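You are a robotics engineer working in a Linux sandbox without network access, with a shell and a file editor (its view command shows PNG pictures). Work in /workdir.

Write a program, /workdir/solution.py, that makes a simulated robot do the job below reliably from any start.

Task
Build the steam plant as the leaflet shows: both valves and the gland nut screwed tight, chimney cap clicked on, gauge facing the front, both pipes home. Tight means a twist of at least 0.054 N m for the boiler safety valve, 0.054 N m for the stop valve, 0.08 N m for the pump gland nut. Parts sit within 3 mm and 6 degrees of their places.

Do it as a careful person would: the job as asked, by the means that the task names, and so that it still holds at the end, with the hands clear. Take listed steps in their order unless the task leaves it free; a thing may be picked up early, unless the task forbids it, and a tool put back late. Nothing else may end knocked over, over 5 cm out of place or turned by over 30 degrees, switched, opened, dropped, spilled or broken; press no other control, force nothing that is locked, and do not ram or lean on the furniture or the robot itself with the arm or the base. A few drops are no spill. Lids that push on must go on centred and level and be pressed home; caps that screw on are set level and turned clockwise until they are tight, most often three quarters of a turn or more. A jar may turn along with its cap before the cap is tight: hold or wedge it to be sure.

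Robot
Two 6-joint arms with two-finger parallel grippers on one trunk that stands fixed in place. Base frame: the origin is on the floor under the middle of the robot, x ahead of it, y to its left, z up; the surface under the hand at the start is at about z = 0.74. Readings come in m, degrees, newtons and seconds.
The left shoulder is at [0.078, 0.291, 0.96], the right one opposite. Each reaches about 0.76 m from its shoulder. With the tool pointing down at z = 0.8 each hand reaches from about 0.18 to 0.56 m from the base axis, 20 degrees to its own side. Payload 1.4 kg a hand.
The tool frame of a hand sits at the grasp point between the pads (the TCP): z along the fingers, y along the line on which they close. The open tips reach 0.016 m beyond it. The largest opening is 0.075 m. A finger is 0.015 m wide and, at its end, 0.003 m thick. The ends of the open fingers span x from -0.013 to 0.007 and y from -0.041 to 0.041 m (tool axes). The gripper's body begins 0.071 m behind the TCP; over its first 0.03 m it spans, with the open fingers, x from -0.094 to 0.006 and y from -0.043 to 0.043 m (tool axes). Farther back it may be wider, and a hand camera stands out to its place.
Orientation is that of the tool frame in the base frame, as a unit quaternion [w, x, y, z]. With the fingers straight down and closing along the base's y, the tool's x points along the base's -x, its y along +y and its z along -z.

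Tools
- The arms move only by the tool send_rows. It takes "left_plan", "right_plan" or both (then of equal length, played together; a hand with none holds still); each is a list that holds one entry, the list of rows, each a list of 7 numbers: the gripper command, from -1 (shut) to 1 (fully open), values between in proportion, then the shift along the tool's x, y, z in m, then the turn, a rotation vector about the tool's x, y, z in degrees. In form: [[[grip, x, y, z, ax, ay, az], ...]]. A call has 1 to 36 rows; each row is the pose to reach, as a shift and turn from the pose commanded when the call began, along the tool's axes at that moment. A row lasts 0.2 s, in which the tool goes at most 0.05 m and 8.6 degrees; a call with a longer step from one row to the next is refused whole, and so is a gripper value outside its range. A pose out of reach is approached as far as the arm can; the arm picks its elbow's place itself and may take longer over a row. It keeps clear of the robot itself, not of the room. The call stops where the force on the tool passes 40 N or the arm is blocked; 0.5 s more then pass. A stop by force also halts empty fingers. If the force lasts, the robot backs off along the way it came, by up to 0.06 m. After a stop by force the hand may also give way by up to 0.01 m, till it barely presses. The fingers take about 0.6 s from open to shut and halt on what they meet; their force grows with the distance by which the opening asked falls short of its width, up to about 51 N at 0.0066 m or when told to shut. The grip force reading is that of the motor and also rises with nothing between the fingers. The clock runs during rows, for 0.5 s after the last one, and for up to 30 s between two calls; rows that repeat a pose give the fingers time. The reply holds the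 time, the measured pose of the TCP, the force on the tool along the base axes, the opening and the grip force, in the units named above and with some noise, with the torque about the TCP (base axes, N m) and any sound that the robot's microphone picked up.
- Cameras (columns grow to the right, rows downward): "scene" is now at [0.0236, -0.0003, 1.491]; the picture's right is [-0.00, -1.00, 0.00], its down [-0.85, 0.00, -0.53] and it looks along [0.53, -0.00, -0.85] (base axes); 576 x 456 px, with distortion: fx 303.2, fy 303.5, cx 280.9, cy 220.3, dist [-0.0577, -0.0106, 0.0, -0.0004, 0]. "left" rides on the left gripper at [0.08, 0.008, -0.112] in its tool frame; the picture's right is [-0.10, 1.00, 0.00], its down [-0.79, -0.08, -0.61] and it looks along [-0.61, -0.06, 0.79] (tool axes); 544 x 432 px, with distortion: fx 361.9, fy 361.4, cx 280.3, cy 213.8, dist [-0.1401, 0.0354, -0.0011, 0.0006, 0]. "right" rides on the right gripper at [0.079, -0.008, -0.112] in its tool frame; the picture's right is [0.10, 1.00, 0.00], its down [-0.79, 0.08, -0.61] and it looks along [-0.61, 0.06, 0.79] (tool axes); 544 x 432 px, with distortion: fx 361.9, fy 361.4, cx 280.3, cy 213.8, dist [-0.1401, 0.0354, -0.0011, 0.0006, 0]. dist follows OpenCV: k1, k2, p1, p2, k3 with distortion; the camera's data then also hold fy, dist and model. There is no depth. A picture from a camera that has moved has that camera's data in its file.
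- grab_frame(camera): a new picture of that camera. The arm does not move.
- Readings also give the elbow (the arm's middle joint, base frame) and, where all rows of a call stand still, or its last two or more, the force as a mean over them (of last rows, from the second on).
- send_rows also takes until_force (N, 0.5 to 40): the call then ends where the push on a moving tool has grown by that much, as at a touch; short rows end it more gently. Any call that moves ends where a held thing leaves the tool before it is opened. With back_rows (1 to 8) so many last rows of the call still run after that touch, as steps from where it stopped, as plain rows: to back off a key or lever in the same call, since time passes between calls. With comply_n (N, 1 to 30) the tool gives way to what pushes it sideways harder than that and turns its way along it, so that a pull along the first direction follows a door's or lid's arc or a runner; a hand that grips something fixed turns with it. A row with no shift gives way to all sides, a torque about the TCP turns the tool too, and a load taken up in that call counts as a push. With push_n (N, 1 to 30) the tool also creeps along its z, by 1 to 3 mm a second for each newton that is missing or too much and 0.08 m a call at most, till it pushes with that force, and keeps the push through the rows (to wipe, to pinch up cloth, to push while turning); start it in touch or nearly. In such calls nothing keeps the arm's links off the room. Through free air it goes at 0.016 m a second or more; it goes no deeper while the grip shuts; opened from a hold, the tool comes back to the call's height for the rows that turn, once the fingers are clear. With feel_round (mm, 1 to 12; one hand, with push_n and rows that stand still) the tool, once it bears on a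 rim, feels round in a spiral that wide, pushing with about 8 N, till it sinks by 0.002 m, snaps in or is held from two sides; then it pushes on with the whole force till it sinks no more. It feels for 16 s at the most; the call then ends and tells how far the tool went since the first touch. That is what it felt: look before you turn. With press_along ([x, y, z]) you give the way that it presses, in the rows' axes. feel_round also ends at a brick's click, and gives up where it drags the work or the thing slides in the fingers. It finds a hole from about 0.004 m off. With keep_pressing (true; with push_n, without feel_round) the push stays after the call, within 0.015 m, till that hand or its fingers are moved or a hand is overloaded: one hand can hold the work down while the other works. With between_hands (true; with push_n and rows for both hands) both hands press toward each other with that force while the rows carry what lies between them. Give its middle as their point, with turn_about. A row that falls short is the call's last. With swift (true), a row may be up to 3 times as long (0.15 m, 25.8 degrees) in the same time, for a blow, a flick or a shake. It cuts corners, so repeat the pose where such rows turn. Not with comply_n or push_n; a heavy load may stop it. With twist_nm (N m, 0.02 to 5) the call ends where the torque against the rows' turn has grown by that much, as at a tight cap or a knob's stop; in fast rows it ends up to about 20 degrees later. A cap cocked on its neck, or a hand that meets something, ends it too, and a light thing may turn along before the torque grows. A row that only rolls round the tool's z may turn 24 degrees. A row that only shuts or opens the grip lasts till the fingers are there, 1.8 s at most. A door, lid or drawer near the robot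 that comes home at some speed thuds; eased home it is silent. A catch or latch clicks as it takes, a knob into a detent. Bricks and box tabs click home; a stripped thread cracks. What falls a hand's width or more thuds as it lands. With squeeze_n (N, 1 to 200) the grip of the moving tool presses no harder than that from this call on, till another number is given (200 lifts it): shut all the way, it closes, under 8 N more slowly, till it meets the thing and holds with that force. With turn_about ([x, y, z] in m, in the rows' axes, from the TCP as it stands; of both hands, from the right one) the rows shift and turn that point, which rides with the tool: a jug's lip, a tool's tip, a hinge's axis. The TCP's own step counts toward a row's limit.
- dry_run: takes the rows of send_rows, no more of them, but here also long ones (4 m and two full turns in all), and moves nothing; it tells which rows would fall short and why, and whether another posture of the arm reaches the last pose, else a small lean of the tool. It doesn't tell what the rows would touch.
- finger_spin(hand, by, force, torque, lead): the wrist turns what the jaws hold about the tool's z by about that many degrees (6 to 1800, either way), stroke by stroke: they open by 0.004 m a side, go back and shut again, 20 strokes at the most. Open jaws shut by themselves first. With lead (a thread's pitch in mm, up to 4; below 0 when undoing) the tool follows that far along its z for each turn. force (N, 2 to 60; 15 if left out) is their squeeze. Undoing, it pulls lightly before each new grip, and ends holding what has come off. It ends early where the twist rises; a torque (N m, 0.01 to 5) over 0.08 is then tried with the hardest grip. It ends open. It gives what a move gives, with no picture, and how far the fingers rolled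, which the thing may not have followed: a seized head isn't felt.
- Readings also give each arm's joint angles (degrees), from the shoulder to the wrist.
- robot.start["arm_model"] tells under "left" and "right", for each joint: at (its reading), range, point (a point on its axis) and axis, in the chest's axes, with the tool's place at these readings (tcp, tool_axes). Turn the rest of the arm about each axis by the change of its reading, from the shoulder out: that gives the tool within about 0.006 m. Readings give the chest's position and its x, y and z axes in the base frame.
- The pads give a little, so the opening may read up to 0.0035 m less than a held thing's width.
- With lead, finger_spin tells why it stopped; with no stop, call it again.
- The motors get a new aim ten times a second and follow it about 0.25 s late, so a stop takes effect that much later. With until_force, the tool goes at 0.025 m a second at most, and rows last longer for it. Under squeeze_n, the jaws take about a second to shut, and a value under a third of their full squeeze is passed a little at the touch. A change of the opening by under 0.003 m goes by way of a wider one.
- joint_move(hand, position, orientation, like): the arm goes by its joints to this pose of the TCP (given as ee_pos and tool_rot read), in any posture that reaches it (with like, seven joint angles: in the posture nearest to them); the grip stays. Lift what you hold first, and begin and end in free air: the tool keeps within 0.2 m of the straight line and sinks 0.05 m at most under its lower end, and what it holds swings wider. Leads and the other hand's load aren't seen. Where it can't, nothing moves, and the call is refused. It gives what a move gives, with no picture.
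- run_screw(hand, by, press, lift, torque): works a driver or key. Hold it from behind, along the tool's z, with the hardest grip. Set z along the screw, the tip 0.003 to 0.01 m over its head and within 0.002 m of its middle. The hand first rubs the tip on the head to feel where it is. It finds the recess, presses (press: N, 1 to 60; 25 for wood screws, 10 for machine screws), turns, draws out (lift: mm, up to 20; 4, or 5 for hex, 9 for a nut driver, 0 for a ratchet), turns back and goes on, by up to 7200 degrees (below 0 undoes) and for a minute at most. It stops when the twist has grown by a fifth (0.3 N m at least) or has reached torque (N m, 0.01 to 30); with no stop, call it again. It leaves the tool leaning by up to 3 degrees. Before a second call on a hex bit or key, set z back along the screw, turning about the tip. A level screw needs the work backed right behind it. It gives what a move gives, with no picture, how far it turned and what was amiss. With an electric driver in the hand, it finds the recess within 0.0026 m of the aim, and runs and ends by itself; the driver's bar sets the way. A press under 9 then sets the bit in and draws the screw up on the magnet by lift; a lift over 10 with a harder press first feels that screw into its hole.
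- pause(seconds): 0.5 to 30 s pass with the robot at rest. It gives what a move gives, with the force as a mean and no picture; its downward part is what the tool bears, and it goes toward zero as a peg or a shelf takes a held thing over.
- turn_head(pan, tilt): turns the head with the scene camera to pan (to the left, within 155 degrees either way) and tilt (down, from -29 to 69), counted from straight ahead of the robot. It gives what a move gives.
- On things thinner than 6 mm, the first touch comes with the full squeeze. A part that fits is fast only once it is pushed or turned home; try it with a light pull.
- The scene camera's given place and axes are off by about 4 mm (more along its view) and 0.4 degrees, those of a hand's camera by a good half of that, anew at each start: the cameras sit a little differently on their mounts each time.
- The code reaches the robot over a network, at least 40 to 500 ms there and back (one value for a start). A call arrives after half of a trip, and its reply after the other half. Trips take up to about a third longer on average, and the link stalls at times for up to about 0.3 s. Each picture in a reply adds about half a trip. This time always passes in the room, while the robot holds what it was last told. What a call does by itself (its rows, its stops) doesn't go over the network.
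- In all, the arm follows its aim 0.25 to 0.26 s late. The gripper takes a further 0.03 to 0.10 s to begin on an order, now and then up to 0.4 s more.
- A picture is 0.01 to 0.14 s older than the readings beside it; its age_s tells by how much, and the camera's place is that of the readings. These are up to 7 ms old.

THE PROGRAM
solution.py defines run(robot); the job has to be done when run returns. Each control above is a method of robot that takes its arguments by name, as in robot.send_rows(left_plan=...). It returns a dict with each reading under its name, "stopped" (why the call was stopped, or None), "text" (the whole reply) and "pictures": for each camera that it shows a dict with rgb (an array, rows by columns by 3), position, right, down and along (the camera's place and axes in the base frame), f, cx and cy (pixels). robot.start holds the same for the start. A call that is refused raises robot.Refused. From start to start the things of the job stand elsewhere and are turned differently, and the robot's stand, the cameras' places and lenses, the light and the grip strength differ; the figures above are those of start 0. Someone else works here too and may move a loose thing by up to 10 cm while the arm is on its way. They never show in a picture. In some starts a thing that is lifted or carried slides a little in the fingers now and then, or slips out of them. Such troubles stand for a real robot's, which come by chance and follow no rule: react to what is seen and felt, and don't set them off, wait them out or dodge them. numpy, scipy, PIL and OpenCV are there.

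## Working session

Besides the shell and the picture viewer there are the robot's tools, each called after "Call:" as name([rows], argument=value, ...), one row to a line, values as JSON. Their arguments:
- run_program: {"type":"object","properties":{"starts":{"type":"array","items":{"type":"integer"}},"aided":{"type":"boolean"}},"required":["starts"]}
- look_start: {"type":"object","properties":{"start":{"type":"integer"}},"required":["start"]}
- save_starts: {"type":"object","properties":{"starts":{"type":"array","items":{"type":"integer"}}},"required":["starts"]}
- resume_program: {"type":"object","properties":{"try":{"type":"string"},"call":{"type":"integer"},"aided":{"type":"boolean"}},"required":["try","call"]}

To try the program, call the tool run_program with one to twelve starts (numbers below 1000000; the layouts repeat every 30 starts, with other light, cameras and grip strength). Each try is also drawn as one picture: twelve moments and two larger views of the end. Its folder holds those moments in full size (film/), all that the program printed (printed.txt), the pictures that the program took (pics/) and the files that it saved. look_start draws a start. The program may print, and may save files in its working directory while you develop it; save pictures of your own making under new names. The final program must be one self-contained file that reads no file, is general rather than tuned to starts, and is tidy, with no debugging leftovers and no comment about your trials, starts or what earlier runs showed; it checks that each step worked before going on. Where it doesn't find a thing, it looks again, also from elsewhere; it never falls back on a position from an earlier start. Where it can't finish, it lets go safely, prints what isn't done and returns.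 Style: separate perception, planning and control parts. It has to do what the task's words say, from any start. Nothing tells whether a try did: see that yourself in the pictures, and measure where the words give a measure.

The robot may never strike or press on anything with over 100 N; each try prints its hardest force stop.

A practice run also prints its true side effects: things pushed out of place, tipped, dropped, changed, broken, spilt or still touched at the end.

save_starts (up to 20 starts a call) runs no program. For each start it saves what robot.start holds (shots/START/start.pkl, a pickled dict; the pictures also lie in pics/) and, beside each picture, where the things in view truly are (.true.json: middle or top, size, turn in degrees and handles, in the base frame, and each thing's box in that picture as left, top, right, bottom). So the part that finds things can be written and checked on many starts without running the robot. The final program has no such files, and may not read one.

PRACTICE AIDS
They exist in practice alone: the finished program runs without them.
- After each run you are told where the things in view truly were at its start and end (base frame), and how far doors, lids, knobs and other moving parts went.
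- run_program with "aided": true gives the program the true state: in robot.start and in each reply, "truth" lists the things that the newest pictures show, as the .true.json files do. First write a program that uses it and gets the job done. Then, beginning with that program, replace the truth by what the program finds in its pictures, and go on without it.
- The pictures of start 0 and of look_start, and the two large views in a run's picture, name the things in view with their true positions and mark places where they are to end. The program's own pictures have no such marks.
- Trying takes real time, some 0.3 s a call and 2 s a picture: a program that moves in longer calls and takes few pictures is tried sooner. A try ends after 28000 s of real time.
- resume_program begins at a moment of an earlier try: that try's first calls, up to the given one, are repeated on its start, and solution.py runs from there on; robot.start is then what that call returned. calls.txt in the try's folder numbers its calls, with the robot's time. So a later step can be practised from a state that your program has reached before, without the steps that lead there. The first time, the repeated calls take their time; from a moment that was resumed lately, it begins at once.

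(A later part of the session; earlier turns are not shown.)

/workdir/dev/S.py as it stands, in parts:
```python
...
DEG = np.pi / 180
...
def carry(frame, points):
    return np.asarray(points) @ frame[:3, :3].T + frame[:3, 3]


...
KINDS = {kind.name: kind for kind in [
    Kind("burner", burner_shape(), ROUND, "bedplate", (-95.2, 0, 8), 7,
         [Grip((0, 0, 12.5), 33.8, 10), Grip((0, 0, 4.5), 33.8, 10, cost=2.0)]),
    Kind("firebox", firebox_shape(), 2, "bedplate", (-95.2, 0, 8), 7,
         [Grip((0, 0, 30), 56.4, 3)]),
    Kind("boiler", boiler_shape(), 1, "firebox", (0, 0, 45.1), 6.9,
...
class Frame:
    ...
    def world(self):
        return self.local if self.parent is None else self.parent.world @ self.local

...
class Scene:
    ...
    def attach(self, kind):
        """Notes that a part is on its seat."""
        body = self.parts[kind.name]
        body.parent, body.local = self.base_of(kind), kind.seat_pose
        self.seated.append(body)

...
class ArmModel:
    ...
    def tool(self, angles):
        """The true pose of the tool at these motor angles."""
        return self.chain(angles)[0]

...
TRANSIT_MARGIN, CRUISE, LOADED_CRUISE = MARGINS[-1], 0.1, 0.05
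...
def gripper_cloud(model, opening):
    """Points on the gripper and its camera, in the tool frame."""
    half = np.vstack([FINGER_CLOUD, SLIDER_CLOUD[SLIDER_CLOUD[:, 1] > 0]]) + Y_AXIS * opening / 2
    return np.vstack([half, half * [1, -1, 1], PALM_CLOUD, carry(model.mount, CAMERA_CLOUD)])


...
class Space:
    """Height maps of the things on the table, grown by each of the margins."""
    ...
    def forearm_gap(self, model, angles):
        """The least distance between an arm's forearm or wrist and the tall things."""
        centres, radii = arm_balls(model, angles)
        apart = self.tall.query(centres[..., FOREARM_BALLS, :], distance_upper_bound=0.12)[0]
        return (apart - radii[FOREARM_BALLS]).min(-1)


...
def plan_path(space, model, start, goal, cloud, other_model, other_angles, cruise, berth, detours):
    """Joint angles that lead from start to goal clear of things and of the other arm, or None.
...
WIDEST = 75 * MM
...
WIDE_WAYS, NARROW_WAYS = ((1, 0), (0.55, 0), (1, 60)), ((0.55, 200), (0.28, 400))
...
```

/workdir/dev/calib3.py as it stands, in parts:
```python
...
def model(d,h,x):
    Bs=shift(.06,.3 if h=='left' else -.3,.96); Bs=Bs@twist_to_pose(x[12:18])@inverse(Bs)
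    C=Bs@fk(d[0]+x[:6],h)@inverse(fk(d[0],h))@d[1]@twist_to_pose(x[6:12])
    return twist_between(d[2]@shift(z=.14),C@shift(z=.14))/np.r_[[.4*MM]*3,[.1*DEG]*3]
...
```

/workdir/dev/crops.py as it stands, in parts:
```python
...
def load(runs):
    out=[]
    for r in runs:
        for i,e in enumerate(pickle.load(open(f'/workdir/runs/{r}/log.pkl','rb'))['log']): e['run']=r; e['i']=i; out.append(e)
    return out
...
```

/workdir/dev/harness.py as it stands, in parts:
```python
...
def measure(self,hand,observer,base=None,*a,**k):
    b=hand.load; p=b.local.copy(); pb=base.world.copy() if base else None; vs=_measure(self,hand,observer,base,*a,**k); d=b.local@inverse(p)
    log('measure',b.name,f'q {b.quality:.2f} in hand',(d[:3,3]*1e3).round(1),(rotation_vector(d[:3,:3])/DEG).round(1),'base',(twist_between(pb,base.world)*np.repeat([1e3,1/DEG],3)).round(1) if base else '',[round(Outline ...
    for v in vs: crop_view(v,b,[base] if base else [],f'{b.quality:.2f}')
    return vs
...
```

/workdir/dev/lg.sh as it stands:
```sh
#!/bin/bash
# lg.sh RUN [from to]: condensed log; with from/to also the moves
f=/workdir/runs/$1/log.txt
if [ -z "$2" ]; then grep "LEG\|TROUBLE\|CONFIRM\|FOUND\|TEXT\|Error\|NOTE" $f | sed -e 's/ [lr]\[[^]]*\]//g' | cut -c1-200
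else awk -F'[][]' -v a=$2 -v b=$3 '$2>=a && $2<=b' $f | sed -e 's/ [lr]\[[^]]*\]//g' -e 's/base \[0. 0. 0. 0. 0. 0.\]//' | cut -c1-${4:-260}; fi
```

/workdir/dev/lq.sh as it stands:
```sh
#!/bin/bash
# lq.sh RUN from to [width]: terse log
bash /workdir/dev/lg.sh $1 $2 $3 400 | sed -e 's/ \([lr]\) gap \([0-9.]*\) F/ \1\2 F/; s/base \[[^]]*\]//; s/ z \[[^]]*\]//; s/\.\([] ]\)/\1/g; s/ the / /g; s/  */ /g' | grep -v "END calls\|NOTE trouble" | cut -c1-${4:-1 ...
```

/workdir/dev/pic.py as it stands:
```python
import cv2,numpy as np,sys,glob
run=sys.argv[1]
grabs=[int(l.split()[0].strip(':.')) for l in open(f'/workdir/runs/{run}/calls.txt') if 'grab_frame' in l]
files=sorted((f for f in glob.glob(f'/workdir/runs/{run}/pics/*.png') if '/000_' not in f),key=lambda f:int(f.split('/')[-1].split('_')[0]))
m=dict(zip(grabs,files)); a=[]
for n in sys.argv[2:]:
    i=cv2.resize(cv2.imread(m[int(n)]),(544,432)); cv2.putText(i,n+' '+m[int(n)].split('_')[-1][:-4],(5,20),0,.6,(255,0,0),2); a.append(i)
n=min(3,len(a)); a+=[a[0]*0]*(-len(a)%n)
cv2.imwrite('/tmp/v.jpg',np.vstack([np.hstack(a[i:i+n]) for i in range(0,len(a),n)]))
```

```bash
cd /workdir; bash dev/lq.sh 030_start112 55 235 200 | cut -c1-200 | head -120
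```

```text
[55] 3 l33.0 F[-0 0 -0] off[-1.6 -0.1 5.7] rot[0.3 0.2 -0.2] 
[56] 20 l33.0 F[1 0 -1] off[-0.8 1.3 1.7] rot[0.6 0.3 0] 
[57] 10 l33.0 F[1 -0 5] off[-0.9 1.4 -1] rot[0.6 0.2 -0.4] 
[58] 2 l33.0 F[-0 0 0] off[0.1 1 0.8] rot[0.5 0 -0.3] 
[60] measure burner q 0.75 in hand [0 -0.1 0] [0.1 -0.6 -0.1] [0.9, 0.88] l33.0 F[-0 0 0] off[-0.2 -0.4 0.5] rot[0.3 -0.5 -0.4] TRUE [0.57, 0.165, 0.766] yaw 114.0 tilt 1
[61] 2 l33.0 F[-1 0 -0] off[-0.4 -0.3 0.4] rot[0.4 -0.5 -0.4] 
[62] 1 l46.0 F[-1 0 -0] tcp-part[-0.7 0 -0.3] 
[63] 3 l46.0 F[2 0 -1] tcp-part[-18.4 5.3 23.4] 
[64] 3 l46.0 F[1 -0 -0] tcp-part[-54.1 14.8 69.4] 
[66] CONFIRM burner True q 0.69 base q [0.9, 0.89] [0.2 -0.5 0.3 -0.8 0.1 -0] TRUE [0.57, 0.165, 0.766] yaw 114.0 tilt 0
[66] === LEG firebox left final pick 24@63 put 30@-30 width 56 
[67] 13 l68.0 F[-4 -1 -1] tcp-part[-16.7 -31.3 83.2] 
[68] sight firebox q 1.06 moved [0 0.1 -0.1]
[69] 3 l68.0 F[-4 -1 1] tcp-part[-5.4 -10.6 28] 
[70] sight firebox q 0.99 moved [0 0.1 -0]
[71] 2 l68.0 F[-5 -1 1] tcp-part[-3.5 -5.7 17.3] 
[72] 2 l68.0 F[-4 -1 -0] tcp-part[-1.6 -1.6 6.3] 
[73] 2 l68.0 F[-2 -1 -0] tcp-part[-0.3 0.1 0.5] 
[74] 1 l56.5 F[3 0 1] tcp-part[0.3 -0.1 0] 
[75] 3 l56.5 F[-1 -0 -2] off[24.6 299.4 -2.4] rot[-4.3 6.4 98.1] 
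[76] 2 l56.5 F[3 0 -1] off[27.3 299.9 -0.1] rot[-4.8 6.1 98.1] 
[77] 9 r74.7 F[-0 -1 1] 
[78] TEXT ['stopped in row 10 (left hand): held thing left tool; commanded pose is now measured one'] 
[78] NOTE reset send [-23 -7 32 -25 -20 -50] 
[79] TROUBLE in send firebox has left jaws 
[79] TROUBLE firebox has left jaws TRUE [0.564, 0.474, 0.768] yaw 123.0 tilt 90 
[80] 2 l0.0 F[-2 -0 -0] tcp-part[-0.6 0.1 0.2] 
[81] 1 l68.0 F[-1 -0 -0] tcp-part[-0.6 0.1 0.3] 
[82] 3 l68.0 F[-2 -0 0] tcp-part[-13.3 -9 25.7] 
[83] 3 l68.0 F[2 1 1] tcp-part[-36.2 -25.9 81.1] 
[84] 11 r74.7 F[-5 -5 0] 
[85] 2 r74.7 F[-0 -1 0] 
[85] NOTE reset follow [0 1 -0 0 0 0] 
[88] 27 r74.7 F[-0 2 -1]
[89] 12 l75.0 F[7 2 1] tcp-part[-59 20.2 -6.1] 
[91] 11 l75.0 F[1 1 0] tcp-part[-78.2 -56.7 -39.2] UNREGISTERED
[93] 11 l75.0 F[-1 -1 -1] tcp-part[-401.9 98.7 137.5]
[96] 7 l0.0 F[2 2 2] tcp-part[-372.5 -0 119.2] 
[98] 9 l0.0 F[-2 2 -1] tcp-part[-381.7 -240.5 107.6]
[100] 5 l0.0 F[0 -1 0] tcp-part[-321.9 -159.9 139]
[102] 5 l0.0 F[-3 1 -1] tcp-part[-181 -220.3 117.1]
[104] 12 l0.0 F[-4 1 -2] tcp-part[-222.3 -189.9 107.8]
[106] 7 l0.0 F[-2 -1 0] tcp-part[-162 19.3 136.9]
[108] 8 l0.0 F[1 1 0] tcp-part[-402.4 99.3 138.8]
[109] 7 r0.0 F[1 -1 0] 
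[111] 9 r0.0 F[-0 -2 -2]
[113] 5 r0.0 F[-0 -0 -0]
[115] 5 r0.0 F[1 -1 1]
[117] 12 r0.0 F[-1 -1 0]
[119] 7 r0.0 F[-1 1 -1]
[121] 8 r0.0 F[1 -1 0]
[125] FOUND firebox [566.53 482.41 768.56] q 0.75 TRUE [0.564, 0.473, 0.768] yaw 123.0 tilt 90 
[126] 6 l0.0 F[2 0 0] tcp-part[-362.5 -80.1 98.8] 
[128] 9 l0.0 F[-1 2 -1] tcp-part[-371.5 -321.1 87.5]
[130] 5 l0.0 F[0 -1 0] tcp-part[-312.1 -239.5 118.6]
[132] 5 l0.0 F[-3 2 -0] tcp-part[-172 -300.6 97.1]
[134] 12 l0.0 F[4 -1 0] tcp-part[-211.5 -269.9 87.9]
[136] 7 l0.0 F[2 1 0] tcp-part[-153.5 -60.4 118.2]
[138] 11 l0.0 F[1 1 1] tcp-part[-242.2 59.7 88]
[140] 15 l0.0 F[2 1 1] tcp-part[-402.1 99.8 138.8]
[141] 6 r0.0 F[1 -1 1] 
[143] 9 r0.0 F[-2 -2 -1]
[145] 5 r0.0 F[-1 -0 -1]
[147] 5 r0.0 F[-2 -2 -1]
[149] 12 r0.0 F[-1 0 -1]
[151] 7 r0.0 F[1 0 1]
[153] 11 r0.0 F[-2 2 -2]
[155] 15 r0.0 F[1 -2 2]
[159] NOTE found {} missing [] 
[159] NOTE review [] 
[159] === LEG firebox left [0.42 -0.22 0.78] pick 37@1 put 36@-41 width 56 
[160] 10 l68.5 F[1 1 -0] tcp-part[-55.2 2 70.9] 
[161] 2 l68.5 F[-0 0 0] tcp-part[-55.4 1.8 70.5] 
[162] sight firebox q 1.02 moved [0 -0.2 0.4]
[163] 3 l68.5 F[-1 -2 1] tcp-part[-17.7 0.4 23.7] 
[164] sight firebox q 1.00 moved [0.2 0 -0.1]
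[165] 2 l68.5 F[-3 -2 0] tcp-part[-12.8 -0.6 14.7] 
[166] 2 l68.5 F[-3 -2 1] tcp-part[-5.1 -0 4.6] 
[167] 2 l68.5 F[-2 -1 1] tcp-part[-1.5 -0.2 -0.7] 
[168] 2 l68.5 F[-1 -0 -0] tcp-part[2 0.7 -0.1] 
[169] 2 l68.5 F[-1 -0 -0] tcp-part[1.2 0.9 0.5] 
[170] 2 l68.5 F[-0 0 0] tcp-part[1 0.5 0.5] 
[171] 1 l56.3 F[-1 -1 -0] tcp-part[0.7 0.4 0.2] 
[172] 3 l56.3 F[4 2 -4] off[115.9 687.9 -3.5] rot[-2.2 1.3 44.2] 
[173] 2 l56.3 F[-3 -1 -2] off[120.7 687.3 5.3] rot[-2.1 0.3 43.9] 
[174] 13 r75.0 F[-0 -1 1] 
[175] 35 l56.3 F[4 -6 -3] off[-3.9 1.9 8.5] rot[0.6 0.8 -0.5] 
[177] measure firebox q 0.72 in hand [0.7 -0.7 -0.2] [-2.4 -4 1.6] base l56.3 F[4 -6 -3] off[-5.9 4.7 4] rot[3.2 -3.4 0.7] TRUE [0.432, -0.223, 0.782] yaw 89.0 tilt 93 UNREGISTERED
[178] 11 l56.3 F[-3 4 -2] off[-2.2 3.7 -1] rot[1.1 -0.1 -0.3] 
[179] 2 l56.3 F[3 -4 1] off[-2 2.9 -1] rot[1.1 -0.1 -0.2] 
[180] 1 l68.3 F[1 -2 0] tcp-part[1.7 0.3 -0.2] 
[181] 3 l68.3 F[5 -6 -1] tcp-part[-9.4 11.3 28.7] 
[182] 3 l68.3 F[4 -3 1] tcp-part[-33.1 39.6 77.6] 
[182] === LEG firebox right [0.44 -0.2 0.78] pick 30@-17 put 30@-79 width 56 
[183] 22 l68.3 F[0 1 1] 
[184] 8 r68.0 F[1 0 -0] tcp-part[-28.1 10 80.7] 
[185] sight firebox q 1.04 moved [-3.2 3.8 0.8]
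[186] 3 r68.0 F[1 -1 -0] tcp-part[-16.5 5.1 24.2] 
[187] sight firebox q 0.97 moved [-0.2 -0.1 0.2]
[188] 2 r68.0 F[-2 -0 0] tcp-part[-10 3.1 16.8] 
[189] 2 r68.0 F[-2 -1 2] tcp-part[-4.5 1 4.3] 
[190] 2 r68.0 F[-1 -0 1] tcp-part[-0.6 -1.1 -1.6] 
[191] 2 r68.0 F[0 -0 0] tcp-part[1.3 1.1 0.6] 
[192] 2 r68.0 F[-1 -0 -0] tcp-part[-0.1 0.4 -0] 
[193] 1 r56.0 F[1 0 0] tcp-part[-0 0.1 0.2] 
[194] 3 r56.0 F[-1 -1 -4] off[-29.2 -14.9 9.9] rot[-1.6 3.2 59.7] 
[195] 2 r56.0 F[3 1 -4] off[-20.3 -11.9 16.4] rot[-2.1 1.6 59.7] 
[196] 19 l75.0 F[0 0 1] 
[197] 33 r56.0 F[-0 -1 -1] off[2.3 -0.9 12.2] rot[0.2 -0.5 -0.2] 
[199] measure firebox q 0.73 in hand [0.2 0.2 -0.3] [0.1 0.1 -0.4] base r56.0 F[-0 -1 -1] off[1.8 -2.1 12.6] rot[0.1 -0.2 0] TRUE [0.444, -0.225, 0.789] yaw 19.0 tilt 90 UNREGISTERED
[200] 14 r56.0 F[0 -0 -2] off[0.3 0.8 2.6] rot[0.1 -0.1 0.4] 
[201] 2 r56.0 F[0 -1 -0] off[-0.7 0.9 0.8] rot[0.2 0.2 0.3] 
[202] 1 r68.0 F[-1 -1 -0] tcp-part[0.9 -0.2 1.2] 
[203] 3 r68.0 F[1 1 -1] tcp-part[-1.9 15 27.5] 
[204] 3 r68.0 F[-3 -2 -1] tcp-part[-7.9 44.4 81] 
[204] === LEG firebox right [0.45 -0.23 0.75] pick 54@73 put 50@90 width 56 
[205] 15 r68.0 F[-1 0 0] tcp-part[-21.6 -69.1 51.7] 
[206] sight firebox q 0.93 moved [2 0.9 -0.5]
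[207] 3 r68.0 F[1 0 0] tcp-part[-6.1 -22.6 18.4] 
[208] sight firebox q 0.78 moved [-0.3 -0.6 0.3]
```

```bash
cd /workdir; cat src/32_space.py src/36_sight.py; python3 dev/pic.py 030_start97 828 829 832 835
```

```text
# =============================================================================
# Planning: free space and paths
# =============================================================================

CELL = 1.5 * MM
MAP_LOW, MAP_SIZE = np.array([0.15, -0.75]), np.array([620, 1040])
MARGINS = np.array([0, 1, 2, 4, 8, 14]) * CELL
TRANSIT_MARGIN, CRUISE, LOADED_CRUISE = MARGINS[-1], 0.1, 0.05
FINGERS = {side: finger_shape(side) for side in (1, -1)}
SLIDERS = {side: slider_shape(side) for side in (1, -1)}
PALM, CAMERA = palm_shape(), camera_shape()
LINK_RADII = np.array([70, 70, 70, 55, 58, 58, 58, 65]) * MM
GRIPPER_BALLS = np.array([(-44, 0, -166, 68), (-44, 0, -125, 45), (-70, 30, -78, 36), (-70, -30, -78, 36),
                          (-15, 30, -78, 42), (-15, -30, -78, 42), (-25, 0, -35, 45), (0, 0, -5, 38),
                          (40, 0, -118, 15), (87, 0, -121, 22)]) * MM
FOREARM_BALLS = slice(4, 9)
ARM_GAP, STAND_GAP = 42 * MM, 9 * MM


def thinned(points, step):
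    return points[np.unique(np.floor(points / step), axis=0, return_index=True)[1]]


def padded(shape):
    return thinned(shape.skin + 4 * MM * shape.skin_normal, 14 * MM)


FINGER_CLOUD = np.vstack([FINGERS[1].hull, thinned(FINGERS[1].edges[FINGERS[1].edges[:, 2] > -0.01, :3], 2.5 * MM),
                          thinned(FINGERS[1].skin[FINGERS[1].skin[:, 2] > -0.02], 6 * MM),
                          thinned(FINGERS[1].skin[FINGERS[1].skin[:, 2] <= -0.02], 10 * MM)])
PALM_CLOUD, CAMERA_CLOUD, SLIDER_CLOUD = padded(PALM), padded(CAMERA), padded(SLIDERS[1])


def gripper_cloud(model, opening):
    """Points on the gripper and its camera, in the tool frame."""
    half = np.vstack([FINGER_CLOUD, SLIDER_CLOUD[SLIDER_CLOUD[:, 1] > 0]]) + Y_AXIS * opening / 2
    return np.vstack([half, half * [1, -1, 1], PALM_CLOUD, carry(model.mount, CAMERA_CLOUD)])


def swept_fingers(opening, new_opening):
    """Points that the fingers' ends pass as the jaws move, in the tool frame."""
    end = thinned(FINGER_CLOUD[FINGER_CLOUD[:, 2] > -0.02], 5 * MM)
    half = np.vstack([end + Y_AXIS * width / 2 for width in np.linspace(opening, new_opening, 6)])
    return np.vstack([half, half * [1, -1, 1]])


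def gripper_balls(tools):
    return GRIPPER_BALLS[:, :3] @ np.swapaxes(tools[..., :3, :3], -1, -2) + tools[..., None, :3, 3]


def arm_balls(model, angles):
    """Centres and radii of balls that enclose an arm."""
    tool, places, _ = model.chain(angles)
    links = [places[..., i, :] * (1 - share) + places[..., i + 1, :] * share
             for i in (1, 2) for share in (0.25, 0.5, 0.75, 1)]
    return np.concatenate([np.stack(links, -2), gripper_balls(tool)], -2), np.r_[LINK_RADII, GRIPPER_BALLS[:, 3]]


def stand_gap(model, tools):
    """The least distance between a gripper and the robot's stand: its plate and the arm's column."""
    x, y, z = np.moveaxis(gripper_balls(tools) - model.base[:3, 3], -1, 0)
    plate = np.hypot((x - 0.1).clip(0), (z + 0.098).clip(0))
    column = np.sqrt(x ** 2 + y ** 2 + (z + 0.035).clip(0) ** 2) - 0.085
    return (np.minimum(plate, column) - GRIPPER_BALLS[:, 3]).min(-1)


def arm_gap(model, angles, other_model, other_angles):
    """The least distance between two arms."""
    (ours, our_radii), (theirs, their_radii) = arm_balls(model, angles), arm_balls(other_model, other_angles)
    apart = np.linalg.norm(ours[..., None, :] - theirs, axis=-1)
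    return (apart - our_radii[:, None] - their_radii).min((-1, -2))


class Space:
    """Height maps of the things on the table, grown by each of the margins."""

    def __init__(self, scene, without=(), also=()):
        self.things = [scene.leaflet, *scene.holders, *also]
        self.things += [body for body in scene.parts.values() if body not in without]
        pins = BEDPLATE.skin[BEDPLATE.skin[:, 2] > 8 * MM]
        points = np.vstack([carry(body.world, body.shape.skin) for body in self.things]
                           + [carry(scene.bedplate.world, pins)])
        self.tall = cKDTree(thinned(points[points[:, 2] > BOARD_TOP + 40 * MM], 6 * MM))
        heights = np.zeros(MAP_SIZE, np.float32)
        np.maximum.at(heights.reshape(-1), self.cells(points), points[:, 2])
        self.maps = []
        for step in np.round(np.diff(MARGINS) / CELL).astype(int):
            disc = cv2.getStructuringElement(cv2.MORPH_ELLIPSE, (2 * step + 1,) * 2)
            heights = cv2.dilate(heights, disc) + np.float32(step * CELL)
            self.maps.append(heights.reshape(-1))
        grid = np.stack(np.meshgrid(*map(np.arange, MAP_SIZE // 2), indexing="ij"), -1) * 2 * CELL
        floor = cv2.dilate(np.float32(scene.ground(grid + MAP_LOW + CELL)), np.ones((3, 3)))
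        self.floor = np.kron(floor, np.ones((2, 2), np.float32)).reshape(-1)

    @staticmethod
    def cells(points):
        row, column = (np.int32((points[..., i] - MAP_LOW[i]) / CELL).clip(0, MAP_SIZE[i] - 1) for i in (0, 1))
        return row * MAP_SIZE[1] + column

    def measure(self, poses, cloud):
        """For each pose of a point cloud, the margin it keeps from things and its height over the floor."""
        margins, heights = [np.zeros(0)], [np.zeros(0)]
        for first in range(0, len(poses), 300):
            batch = np.float32(poses[first:first + 300])
            points = np.float32(cloud) @ np.swapaxes(batch[:, :3, :3], 1, 2) + batch[:, None, :3, 3]
            cells, z = self.cells(points).reshape(-1), points[..., 2].reshape(-1)
            level, near = np.full(len(batch), len(self.maps)), np.arange(len(z))
            for i in reversed(range(len(self.maps))):
                near = near[z[near] < self.maps[i][cells[near]]]
                level[near // len(cloud)] = i
            margins.append(MARGINS[level])
            heights.append((z - self.floor[cells]).reshape(len(batch), -1).min(1))
        return np.concatenate(margins), np.concatenate(heights)

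    def room(self, poses, cloud):
        return np.minimum(*self.measure(poses, cloud))

    def forearm_gap(self, model, angles):
        """The least distance between an arm's forearm or wrist and the tall things."""
        centres, radii = arm_balls(model, angles)
        apart = self.tall.query(centres[..., FOREARM_BALLS, :], distance_upper_bound=0.12)[0]
        return (apart - radii[FOREARM_BALLS]).min(-1)


def fine_path(corners, step=1.5 * DEG):
    return np.vstack([corners[0]] + [np.linspace(a, b, int(abs(b - a).max() / step) + 2)[1:]
                                     for a, b in zip(corners, corners[1:])])


def plan_path(space, model, start, goal, cloud, other_model, other_angles, cruise, berth, detours):
    """Joint angles that lead from start to goal clear of things and of the other arm, or None.

    The margins grow with the distance from either end, up to the share berth of the usual ones."""
    ends = np.array([start, goal])
    end_tools = model.tool(ends)
    end_room, end_height = (value - MM for value in space.measure(end_tools, cloud))
    end_height = np.minimum(end_height, 0.7 * berth * end_height)
    least_gap = min(ARM_GAP, arm_gap(model, ends, other_model, other_angles).min() - 5 * MM)
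    least_stand_gap = min(STAND_GAP, stand_gap(model, end_tools).min() - 3 * MM)
    least_forearm_gap = min(10 * MM, space.forearm_gap(model, ends).min() - 3 * MM)

    def clear(corners):
        path = fine_path(corners)
        tools = model.tool(path)
        apart = tools[:, None, :3, 3] - end_tools[:, :3, 3]
        away = np.linalg.norm(apart, axis=2) + 0.1 * abs(path[:, None] - ends).max(2) - 0.02
        aside = np.linalg.norm(apart[..., :2], axis=2) - 0.04
        room, height = space.measure(tools, cloud)
        return ((room >= berth * (end_room + 0.2 * away.clip(0)).min(1).clip(max=TRANSIT_MARGIN - MM)).all()
                and (height > (end_height + 0.6 * berth * aside.clip(0)).min(1).clip(max=berth * cruise)).all()
                and stand_gap(model, tools).min() > least_stand_gap
                and space.forearm_gap(model, path).min() > least_forearm_gap
                and arm_gap(model, path, other_model, other_angles).min() > least_gap)

    def raised(angles, tool):
        """The arm lifted straight up, or by its shoulder, and drawn in by its elbow."""
        options = [model.solve(shift(z=up) @ tool) for up in (0.03, 0.07, 0.12)]
        options += [angles + np.array([0, -up - pull, pull, -0.3 * pull, 0, 0]) * DEG
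                    for up, pull in ((5, 0), (10, 0), (18, 0), (28, 0), (8, 15), (15, 25), (25, 30))]
        return [via for via in options if model.leeway(via) > DEG and clear([angles, via])] + [angles]

    def allowed(via):
        x, _, z = model.tool(via)[:3, 3]
        return model.leeway(via) > DEG and x > 0.2 and z < 1.15

    def effort(corners):
        """Short ways are best, and low ones, where a load would not fall far."""
        top = model.tool(fine_path(corners, 10 * DEG))[:, 2, 3].max()
        return abs(np.diff(corners, axis=0)[:, :4]).max(1).sum() + 8 * top

    trees = [[[end, via] for via in raised(end, tool)] for end, tool in zip(ends, end_tools)]
    return connect(trees, clear, allowed, effort, detours)


def connect(trees, clear, allowed, effort, detours):
    """Joins two trees of branches by a clear line, growing them at random till there is one."""
    for out, back in sorted(itertools.product(*trees), key=lambda pair: effort(pair[0] + pair[1][::-1])):
        if clear([out[-1], back[-1]]):
            return fine_path(out + back[::-1])
    rng = np.random.default_rng(0)
    for side in (0, 1) * detours:
        branch = trees[side][rng.integers(len(trees[side]))]
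        via = branch[-1] + rng.normal([0, -8, 3, 0, 0, 0], 15) * DEG
        if allowed(via) and clear([branch[-1], via]):
            trees[side].append(branch + [via])
            nearest = min(trees[1 - side], key=lambda other: abs(other[-1] - via)[:4].sum())
            if clear([via, nearest[-1]]):
                return fine_path((branch + [via] + nearest[::-1])[::-1 if side else 1])
    return None

# =============================================================================
# Planning: where to look from
# =============================================================================

LINK = Shape(20 * MM, 20 * MM).rod(WHITE, 42, -40, 300).done()
SIGHT = unit([0, -0.14, 1])
GAZES = np.array([tool_rotation(*np.array(angles) * DEG) for angles in itertools.product(
    range(-60, 61, 15), range(-20, 71, 10), range(-90, 91, 30))])
DISTANCES = (0.19, 0.22, 0.26, 0.31, 0.38, 0.46)


def gripper_bodies(tool, opening):
    bodies = [Body("palm", PALM, np.eye(4), tool)]
    for side in (1, -1):
        place = shift(y=side * opening / 2)
        bodies += [Body("finger", FINGERS[side], place, tool),
                   Body("slider", SLIDERS[side], place, tool)]
    return bodies


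def arm_bodies(model, angles, opening):
    """The gripper, its camera and the long links."""
    tool, places, _ = model.chain(angles)
    links = [Body("link", LINK, pose(basis(b - a), a)) for a, b in zip(places[1:3], places[2:4])]
    return gripper_bodies(Frame(tool), opening) + links + [Body("camera", CAMERA, tool @ model.mount)]


def viewpoints(model, target):
    """Motor angles and camera poses from which a hand's camera looks at a point."""
    rots = rotation(UP * heading(target - model.base[:3, 3])) @ GAZES
    tools = np.tile(np.eye(4), (len(DISTANCES), len(rots), 1, 1))
    tools[..., :3, :3] = rots
    tools[..., :3, 3] = [target - rots @ carry(model.mount, SIGHT * distance) for distance in DISTANCES]
    tools = tools.reshape(-1, 4, 4)
    return model.solve(tools), tools


def plan_view(space, hand, marks, hiding, other_model, other_path, eyes, slope, along):
    """Motor angles for a hand to see the marks from, or None.

    It looks across the other eyes' sight, and in part along a direction if one is given."""
    model, target = hand.model, marks.mean(0)
    angles, tools = viewpoints(model, target)
    sights = (tools @ model.mount)[:, :3, 3] - target
    cost = (0.5 * posture_cost(model, angles, tools) + 12 * np.linalg.norm(sights, axis=1)
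            + ((np.arcsin(unit(sights)[:, 2]) - slope) / (25 * DEG)) ** 2
            + 0.3 * abs(angles - hand.angles).max(1))
    for eye in eyes:
        cost += 0.6 / (np.sin(angle_between(sights, eye - target)) ** 2 + 0.02)
    if along is not None:
        cost += 2 * (1 - abs(unit(sights) @ along) / 0.55).clip(0)
    order = np.argsort(cost)[:np.isfinite(cost).sum()]
    for other_angles in other_path:
        order = order[arm_gap(model, angles[order], other_model, other_angles) > ARM_GAP + 10 * MM]
    order = order[space.forearm_gap(model, angles[order]) > 15 * MM][:900]
    order = order[space.room(tools[order], gripper_cloud(model, WIDEST)) > 11 * MM]
    best, least = None, np.inf
    for i in order[:60]:
        if cost[i] < least:
            camera = Camera(hand.optics, tools[i] @ model.mount)
            seen = camera.sees(marks, hiding + gripper_bodies(Frame(tools[i]), WIDEST)).mean()
            if seen > 0.2 and cost[i] + 6 * (1 - seen) < least:
                best, least = angles[i], cost[i] + 6 * (1 - seen)
    return best
```

View /tmp/v.jpg

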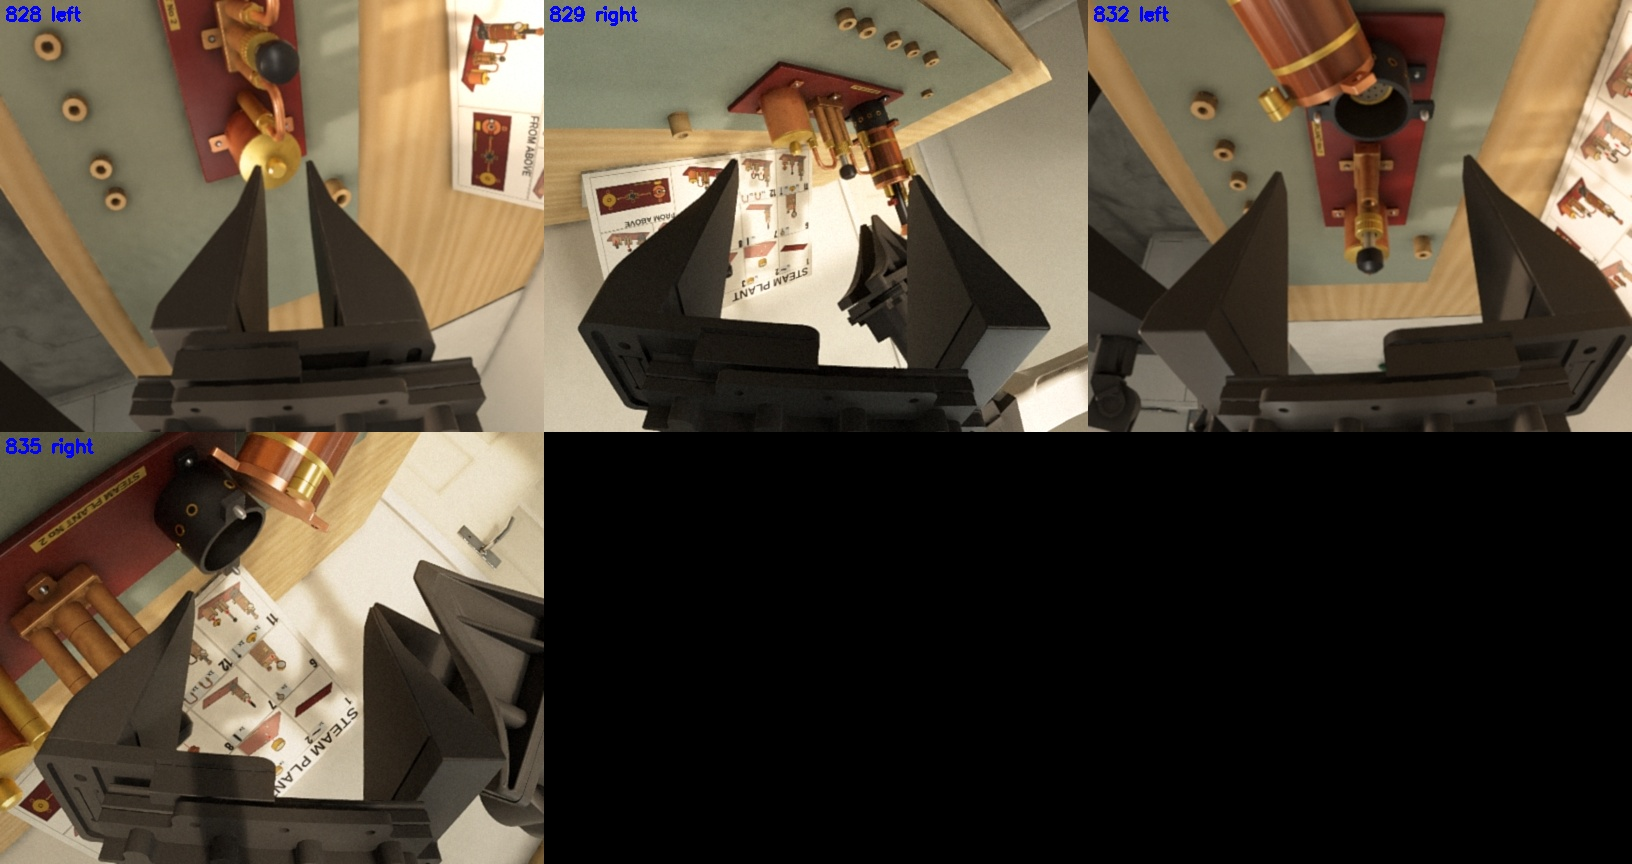

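```bash
cd /workdir; ls runs/030_start97/m | grep ck | tr '\n' ' '; cat dev/harness.py; grep -n "^\[82[5-9]\]\|^\[83[0-3]\]" runs/030_start97/log.txt | cut -c1-330
```

```text
ck1003.pkl ck1012.pkl ck1031.pkl ck1050.pkl ck1071.pkl ck1091.pkl ck1112.pkl ck1125.pkl ck1146.pkl ck115.pkl ck1167.pkl ck1174.pkl ck143.pkl ck217.pkl ck306.pkl ck339.pkl ck370.pkl ck39.pkl ck399.pkl ck431.pkl ck504.pkl ck529.pkl ck559.pkl ck589.pkl ck67.pkl ck688.pkl ck721.pkl ck723.pkl ck766.pkl ck797.pkl ck855.pkl ck940.pkl ck98.pkl ck987.pkl """dev harness: logging, checkpoints, annotated crops"""
import re,os,sys,time,pickle,glob,traceback
os.environ['OPENBLAS_NUM_THREADS']='1'
from viz import *
import S
TN={v.replace('_',' ').replace('nut','gland nut'):k for k,v in NAMES.items()}
class Dev:
    def __init__(s,robot,n=0):
        s._r=robot; s.start=robot.start; s.Refused=robot.Refused; s.n=n; s.truth={}; s.f=open('log.txt','w'); s.T=None; s.ims=[]; s.t0=time.time(); s.sim=0; s.wait=0; s.pics=0
        os.makedirs('m',exist_ok=True); s._up(robot.start); G['dev']=s
    def _up(s,r):
        for t in r.get('truth',[]): s.truth[t['name']]=t
    def log(s,*a): print(re.sub(' +',' ',' '.join(map(str,(f'[{s.n}]',*a,G.pop('looks',''))))).replace('[ ','[').replace(' ]',']'),file=s.f,flush=True)
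    def __getattr__(s,name):
        if name.startswith('_'): raise AttributeError(name)
        def f(**k):
            t=time.time(); r=getattr(s._r,name)(**k); s.wait+=time.time()-t; s._up(r); s.n+=1; s.sim=r.get('t',s.sim); s.pics+=name=='grab_frame'
            if name!='grab_frame':
                extra=[l for l in r['text'].split('\n') if not l.startswith(('stops so far','t:','left_','right_','chest','head pan','left joints','right joints'))]
                if extra: s.log('TEXT',extra)
            return r
        return f
    def stats(s): return f'calls {s.n} pics {s.pics} sim {s.sim:.0f}s real {time.time()-s.t0:.0f}s waiting {s.wait:.0f}s cpu {time.process_time():.0f}s'
    def checkpoint(s,B,**k):
        r,v=B.rig.robot,B.watcher.sights; B.rig.robot=None; B.watcher.sights={}; pickle.dump((B,k),open(f'm/ck{s.n}.pkl','wb')); B.rig.robot=r; B.watcher.sights=v
    def flush(s,tag):
        if s.ims: cv2.imwrite(f'm/{tag}.jpg',sheet(s.ims,min(6,len(s.ims)))); s.ims=[]
G={}
def resume(robot,folder,n):
    B,k=pickle.load(open(f'/workdir/runs/{folder}/m/ck{n}.pkl','rb')); B.rig.robot=Dev(robot,n); G.update(k); G['scene']=B.scene; return B
def log(*a): G['dev'].log(*a)
def crop_view(v,body,extra=(),label='',size=260):
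    sc=G['scene']; outs=[Outline(v,b,sc.bodies(),spacing=3) for b in (body,*extra)]
    G['dev'].ims.append(draw(v,outs,body.middle,body.shape.radius*1.2+.012,size,label=f"{G['dev'].n} {label}"))
def wrap_method(cls,name,after=None,before=None):
    old=getattr(cls,name)
    def f(self,*a,**k):
        if before: before(self,*a,**k)
        try: r=old(self,*a,**k)
        except Trouble as e:
            log('TROUBLE in',name,e); raise
        if after: after(self,r,*a,**k)
        return r
    setattr(cls,name,f)
_read=Hand.read
def read(h,reply):
    h.force=np.array(reply.get(h.side+'_mean force',reply[h.side+'_contact_force'])); h.torque=np.array(reply[h.side+'_torque']); _read(h,reply)
Hand.read=read
def state(h):
    T=G.get('T'); o=f'{h.side[0]} gap {h.opening*1e3:.1f} F{h.force.round(0)} '
    if T is not None and T.hand is h:
        if h.load:
            g=T.target; w=h.load.world
            o+=f' off{((w-g)[:3,3]*1e3).round(1)} rot{(rotation_vector(w[:3,:3]@g[:3,:3].T)/DEG).round(1)}'
        else: o+=f' tcp-part{((h.pose-T.respin(T.body.world,h.pose@inverse(T.leg.pick))@T.leg.pick)[:3,3]*1e3).round(1)}'
    return o
wrap_method(Hand,'send',lambda h,r,aims,*a,**k: log(len(aims),state(h)))
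wrap_method(Hand,'reset_aim',before=lambda h: log('NOTE reset',sys._getframe(2).f_code.co_name,((h.aim-h.lead-h.angles)/DEG).round(0)))
def _t(T,r,*a,**k):
    G['T']=T; G['scene']=T.scene; z=(T.station.place@T.leg.put)[:3,2]; y=(T.body.world@T.leg.pick)[:3,2]
    log('=== LEG',T.kind.name,T.hand.side,'final' if T.station.final else T.station.place[:3,3],f'pick {np.arccos(-y[2])/DEG:.0f}@{heading(y)/DEG:.0f} put {np.arccos(-z[2])/DEG:.0f}@{heading(z)/DEG:.0f} width {T.leg.width*1e3:.0f}')
wrap_method(Transfer,'__init__',_t)
_look=Watcher.look
def look(self,hand,*a):
    G['scene']=self.scene; p=hand.pose.copy(); v=_look(self,hand,*a); G.setdefault('views',[]).append(v); del G['views'][:-4]
    G['looks']=G.get('looks','')+(f" {hand.side[0]}{((hand.pose-p)[:3,3]*1e3).round(1)}" if abs(hand.pose-p).max()>0 else ' UNREGISTERED'); return v
Watcher.look=look
_sight=Watcher.sight
def sight(self,hand,body,*a,**k):
    p=body.middle
    try: return _sight(self,hand,body,*a,**k)
    finally: log('sight',body.name,f'q {body.quality:.2f} moved',((body.middle-p)*1e3).round(1)); crop_view(G['views'][-1],body,label=f'sight {body.quality:.2f}')
Watcher.sight=sight
_measure=Watcher.measure
def measure(self,hand,observer,base=None,*a,**k):
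    b=hand.load; p=b.local.copy(); pb=base.world.copy() if base else None; vs=_measure(self,hand,observer,base,*a,**k); d=b.local@inverse(p)
    log('measure',b.name,f'q {b.quality:.2f} in hand',(d[:3,3]*1e3).round(1),(rotation_vector(d[:3,:3])/DEG).round(1),'base',(twist_between(pb,base.world)*np.repeat([1e3,1/DEG],3)).round(1) if base else '',[round(Outline(v,base,self.scene.bodies()).support(),2) for v in vs] if base else '',state(hand),truth(b.name))
    for v in vs: crop_view(v,b,[base] if base else [],f'{b.quality:.2f}')
    return vs
Watcher.measure=measure
_fih=Watcher.find_in_hand
def find_in_hand(self,body,views,slack):
    p=body.local.copy(); _fih(self,body,views,slack); q=edge_support(Outline(v,body,self.scene.bodies()) for v in views)
    if (q<.6 or abs(p-body.local)[:3,3].max()>.004) and G.setdefault('nd',0)<12:
        G['nd']+=1; keep=[v.learn for v in views]
        for v in views: v.learn=None; v.forget()
        pickle.dump((self.scene,body,views,slack,p),open(f"m/hand{G['dev'].n}.pkl",'wb'))
        for v,l in zip(views,keep): v.learn=l
Watcher.find_in_hand=find_in_hand
def truth(name):
    t=G['dev'].truth.get(TN[name]); return t and f"TRUE {t['centre']} yaw {t['yaw']} tilt {t.get('tilt')} z {t['foot_top_z']}"
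START=int(os.getcwd().split('start')[-1]) if '_start' in os.getcwd() else None
_seated=Watcher.shows_seated
def shows_seated(self,kind,views):
    r=_seated(self,kind,views); b=self.scene.parts[kind.name]; base=self.scene.base_of(kind)
    log('CONFIRM',kind.name,r,f'q {b.quality:.2f} base q',[round(Outline(v,base,self.scene.bodies()).support(),2) for v in views],(twist_between(self.scene.seat_like(kind,b.world),b.world)*np.repeat([1e3,1/DEG],3)).round(1),truth(kind.name))
    for v in views: crop_view(v,b,[],f'confirm {b.quality:.2f}')
    return r
Watcher.shows_seated=shows_seated
_run=Transfer.run
def t_run(T):
    if G.get('B'): G['dev'].checkpoint(G['B'],T=T)
    try: _run(T)
    except Trouble as e: log('TROUBLE',e,truth(T.kind.name)); raise
    finally: G['dev'].flush(f"{G['dev'].n}_{T.kind.name.replace(' ','_')}"); log('END',G['dev'].stats())
Transfer.run=t_run
def _stroke(T,r,length,gap,force):
    h=T.hand; log(f'stroke {length/DEG:.0f} gap {gap*1e3:.2f} torque',h.torque,'lag',((h.aim-h.lead-h.angles)/DEG).round(2))
wrap_method(Transfer,'stroke',_stroke)
_send=Hand.send
def send(h,aims,*a,**k):
    q,aim=h.angles,h.aim
    try: return _send(h,aims,*a,**k)
    finally: G.setdefault('raw',[]).append((G['dev'].n,h.side,sys._getframe(1).f_code.co_name,bool(h.load),q,aim,h.lead.copy(),h.aim,h.angles,h.force,h.torque))
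Hand.send=send
wrap_method(Watcher,'find_again',lambda W,r,k: log('FOUND',k.name,W.scene.parts[k.name].middle*1e3,f'q {W.scene.parts[k.name].quality:.2f}',truth(k.name)))
def guarded(f):
    def run(robot):
        try: f(robot)
        except Exception: log(traceback.format_exc()); print(traceback.format_exc()[-600:])
        G['dev'].flush('last'); print(G['dev'].stats())
    return run

S.print=lambda *a: log('NOTE',*a)
def full(robot):
    D=Dev(robot); B=None
    try:
        B=Builder(Rig(D)); G['scene']=B.scene; G['B']=B
        with tolerated(): B.build()
        missing=B.finish()
    except Exception: log(traceback.format_exc()); print(traceback.format_exc()[-400:]); missing='CRASH'
    D.flush('last'); D.checkpoint(B); pickle.dump(G.get('raw'),open('raw.pkl','wb')); log('NOTE failed',missing,D.stats()); print('failed',missing,D.stats())
wrap_method(Watcher,'review',lambda W,r,*a: log('NOTE review',[n for n in G['B'].fitted if not W.scene.is_seated(KINDS[n])]))
wrap_method(Hand,'grip',before=lambda h,o,*a: sys._getframe(2).f_code.co_name=='drive' and log('NOTE late jaws'))
def _stock(W,r):
    if W.surveys==1: pickle.dump((W.scene,[h.model for h in W.rig.hands]),open(f'/tmp/scene{START%30}.pkl','wb'))
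    log('NOTE found',{n:round(b.quality,2) for n,b in W.scene.parts.items() if b.quality<.75 and not b.parent},'missing',[n for n in KINDS if n not in W.scene.parts])
wrap_method(Watcher,'take_stock',_stock)
# fault injection (practice only): {start: {part: share of the carry}} in /workdir/dev/inject.txt
TODO=eval(open('/workdir/dev/inject.txt').read()).get(START,{})
_travel=Hand.travel
def travel(h,path,pace=1.,opening=None):
    if h.load and h.load.name in TODO and len(path)>6:
        _travel(h,path[:max(2,int(len(path)*TODO.pop(h.load.name)))],pace); log('NOTE INJECT',h.load.name,h.pose[:3,3]); h.send([h.aim],h.opening+.014); h.send([h.aim]*4,0)
    _travel(h,path,pace,opening)
Hand.travel=travel
801:[825] 3 l gap 18.0 F[-3. 4. -2.] tcp-part[-10.4 1.7 30.7] 
802:[826] 3 l gap 18.0 F[1. -2. 0.] tcp-part[-28.6 5.6 87.7] 
803:[827] 2 l gap 18.0 F[-0. 0. -1.] tcp-part[-28.4 5.8 87.7] 
804:[829] CONFIRM narrow pipe True q 0.75 base q [0.79, 0.9] [-0.3 -1.8 -0.4 -2.9 1.2 -0.8] TRUE [0.469, -0.029, 0.834] yaw -91.0 tilt 0 z [0.81, 0.859] l[0.8 1.3 0.1] r[-0.1 0.1 -0.]
805:[829] END calls 829 pics 200 sim 1334s real 1586s waiting 1268s cpu 147s 
806:[830] TEXT ['heard: thud'] 
807:[830] 10 l gap 18.0 F[-5. 1. -0.] tcp-part[-2.3 194.8 51.] 
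808:[830] NOTE late jaws 
809:[831] TEXT ['heard: thud'] 
810:[831] 1 l gap 74.7 F[-0. 0. 0.] tcp-part[-1.8 195.1 49.9] 
811:[833] 17 r gap 74.7 F[-2. -1. 0.] l[0. 0.5 -0.2]
```

```bash
cd /workdir; cat > /tmp/a.py <<'E'
from harness import *
import pickle
B,k=pickle.load(open('/workdir/runs/030_start97/m/ck797.pkl','rb'))
raw=pickle.load(open('/workdir/runs/030_start97/raw.pkl','rb'))
sc=B.scene
for r in raw:
    if 824<=r[0]<=836:
        h=B.rig.hands[r[1]=='right']
        print(r[0],r[1],r[2],(r[4]/DEG).round(0),'->',(r[8]/DEG).round(0),h.model.tool(r[4])[:3,3],h.model.tool(r[8])[:3,3],h.model.tool(r[8])[:3,2])
for n,b in sc.parts.items(): print(n,b.world[:3,3],b.parent and b.parent.name, carry(b.world,b.shape.hull)[:,2].max())
r=[r for r in raw if r[0]==830][0]
h=B.rig.hands[0]; o=B.rig.hands[1]
ro=[r for r in raw if r[0]<830 and r[1]=='right'][-1]
sc.attach(KINDS['narrow pipe'])
sp=Space(sc)
cloud=gripper_cloud(h.model,WIDEST)
print(sp.measure(h.model.tool(np.array([r[4],r[8]])),cloud), sp.measure(h.model.tool(np.array([r[4],r[8]])),gripper_cloud(h.model,.018)))
for berth,det in WIDE_WAYS:
    p=plan_path(sp,h.model,r[4],r[8],cloud,o.model,ro[8],CRUISE,berth,det)
    print(berth,det,p is not None and len(p))
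    if p is not None:
        t=h.model.tool(p)
        for a,b,c,d in zip(t[::3,:3,3],sp.measure(t[::3],cloud)[0],sp.measure(t[::3],gripper_cloud(h.model,.018))[0],sp.forearm_gap(h.model,p[::3])): print(a,b,c,d)
        break
E
dev/py /tmp/a.py
```

```text
824 left grip [-47.  55. -37. -33.  13. -42.] -> [-47.  55. -37. -33.  13. -42.] [ 0.47 -0.02  0.86] [ 0.47 -0.02  0.86] [ 0.32  0.   -0.95]
825 left follow [-47.  55. -37. -33.  13. -42.] -> [-47.  51. -38. -29.  13. -41.] [ 0.47 -0.02  0.86] [ 0.46 -0.02  0.89] [ 0.33 -0.   -0.95]
826 left follow [-47.  51. -38. -29.  13. -41.] -> [-48.  47. -43. -19.  13. -40.] [ 0.46 -0.02  0.89] [ 0.44 -0.01  0.95] [ 0.33 -0.01 -0.95]
827 left follow [-48.  47. -43. -19.  13. -40.] -> [-48.  47. -43. -19.  13. -40.] [ 0.44 -0.01  0.95] [ 0.44 -0.01  0.95] [ 0.33 -0.01 -0.95]
830 left follow [-48.  47. -43. -19.  13. -40.] -> [-16.  30. -10. -30. -19. -63.] [ 0.44 -0.01  0.95] [0.47 0.17 0.91] [ 0.04 -0.35 -0.94]
831 left grip [-16.  30. -10. -30. -19. -63.] -> [-16.  31. -10. -30. -19. -63.] [0.47 0.17 0.91] [0.47 0.18 0.91] [ 0.04 -0.35 -0.94]
833 right follow [-24. -12.  44. -36.  52.  57.] -> [  42.   25.   36. -123.    5.  -59.] [ 0.28 -0.27  0.93] [0.4  0.08 0.87] [ 0.6   0.62 -0.5 ]
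834 right follow [  42.   25.   36. -123.    5.  -59.] -> [  42.   25.   36. -123.    5.  -59.] [0.4  0.08 0.87] [0.4  0.08 0.87] [ 0.6   0.62 -0.5 ]
836 left follow [-16.  31. -10. -30. -19. -63.] -> [-24. -18.  57. -80.  -7. -34.] [0.47 0.18 0.91] [0.34 0.19 0.89] [ 0.53 -0.37 -0.76]
firebox [0.47 0.12 0.76] bedplate 0.8090049828219136
tank [ 0.47 -0.07  0.76] bedplate 0.8184353257369501
wide pipe [0.47 0.06 0.81] bedplate 0.8696840963855957
narrow pipe [ 0.34 -0.08  0.75] None 0.7996995241592503
lid [ 0.47 -0.07  0.81] tank 0.8346665795315614
chimney [0.47 0.12 0.89] boiler 0.9642074824375833
ram [0.47 0.01 0.79] pump 0.8736233785366265
gauge [0.43 0.12 0.87] boiler 0.9247971346331204
burner [0.47 0.12 0.76] bedplate 0.7742091491015339
strainer [ 0.47 -0.07  0.76] tank 0.8052637631232724
cap [0.47 0.12 0.96] chimney 0.9725074825288728
gland nut [0.47 0.01 0.82] pump 0.8389645986582878
stop valve [0.47 0.1  0.89] boiler 0.9219083158897882
safety valve [0.47 0.14 0.89] boiler 0.9233499823147422
boiler [0.47 0.12 0.8 ] firebox 0.9019074824335093
pump [0.47 0.01 0.76] bedplate 0.8297503630226423
(array([0.02, 0.01]), array([0.17, 0.14])) (array([0.02, 0.01]), array([0.17, 0.14]))
1 0 False
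0.55 0 32
[ 0.44 -0.01  0.95] 0.021 0.021 inf
[0.45 0.   0.95] 0.021 0.021 inf
[0.46 0.03 0.96] 0.021 0.021 inf
[0.47 0.06 0.96] 0.021 0.021 inf
[0.47 0.08 0.96] 0.021 0.012 inf
[0.47 0.11 0.97] 0.012 0.0 inf
[0.47 0.13 0.97] 0.012 0.0 inf
[0.47 0.15 0.98] 0.021 0.003 inf
[0.47 0.17 0.98] 0.021 0.012 inf
[0.47 0.17 0.95] 0.012 0.012 inf
[0.47 0.17 0.92] 0.012 0.006 inf
```

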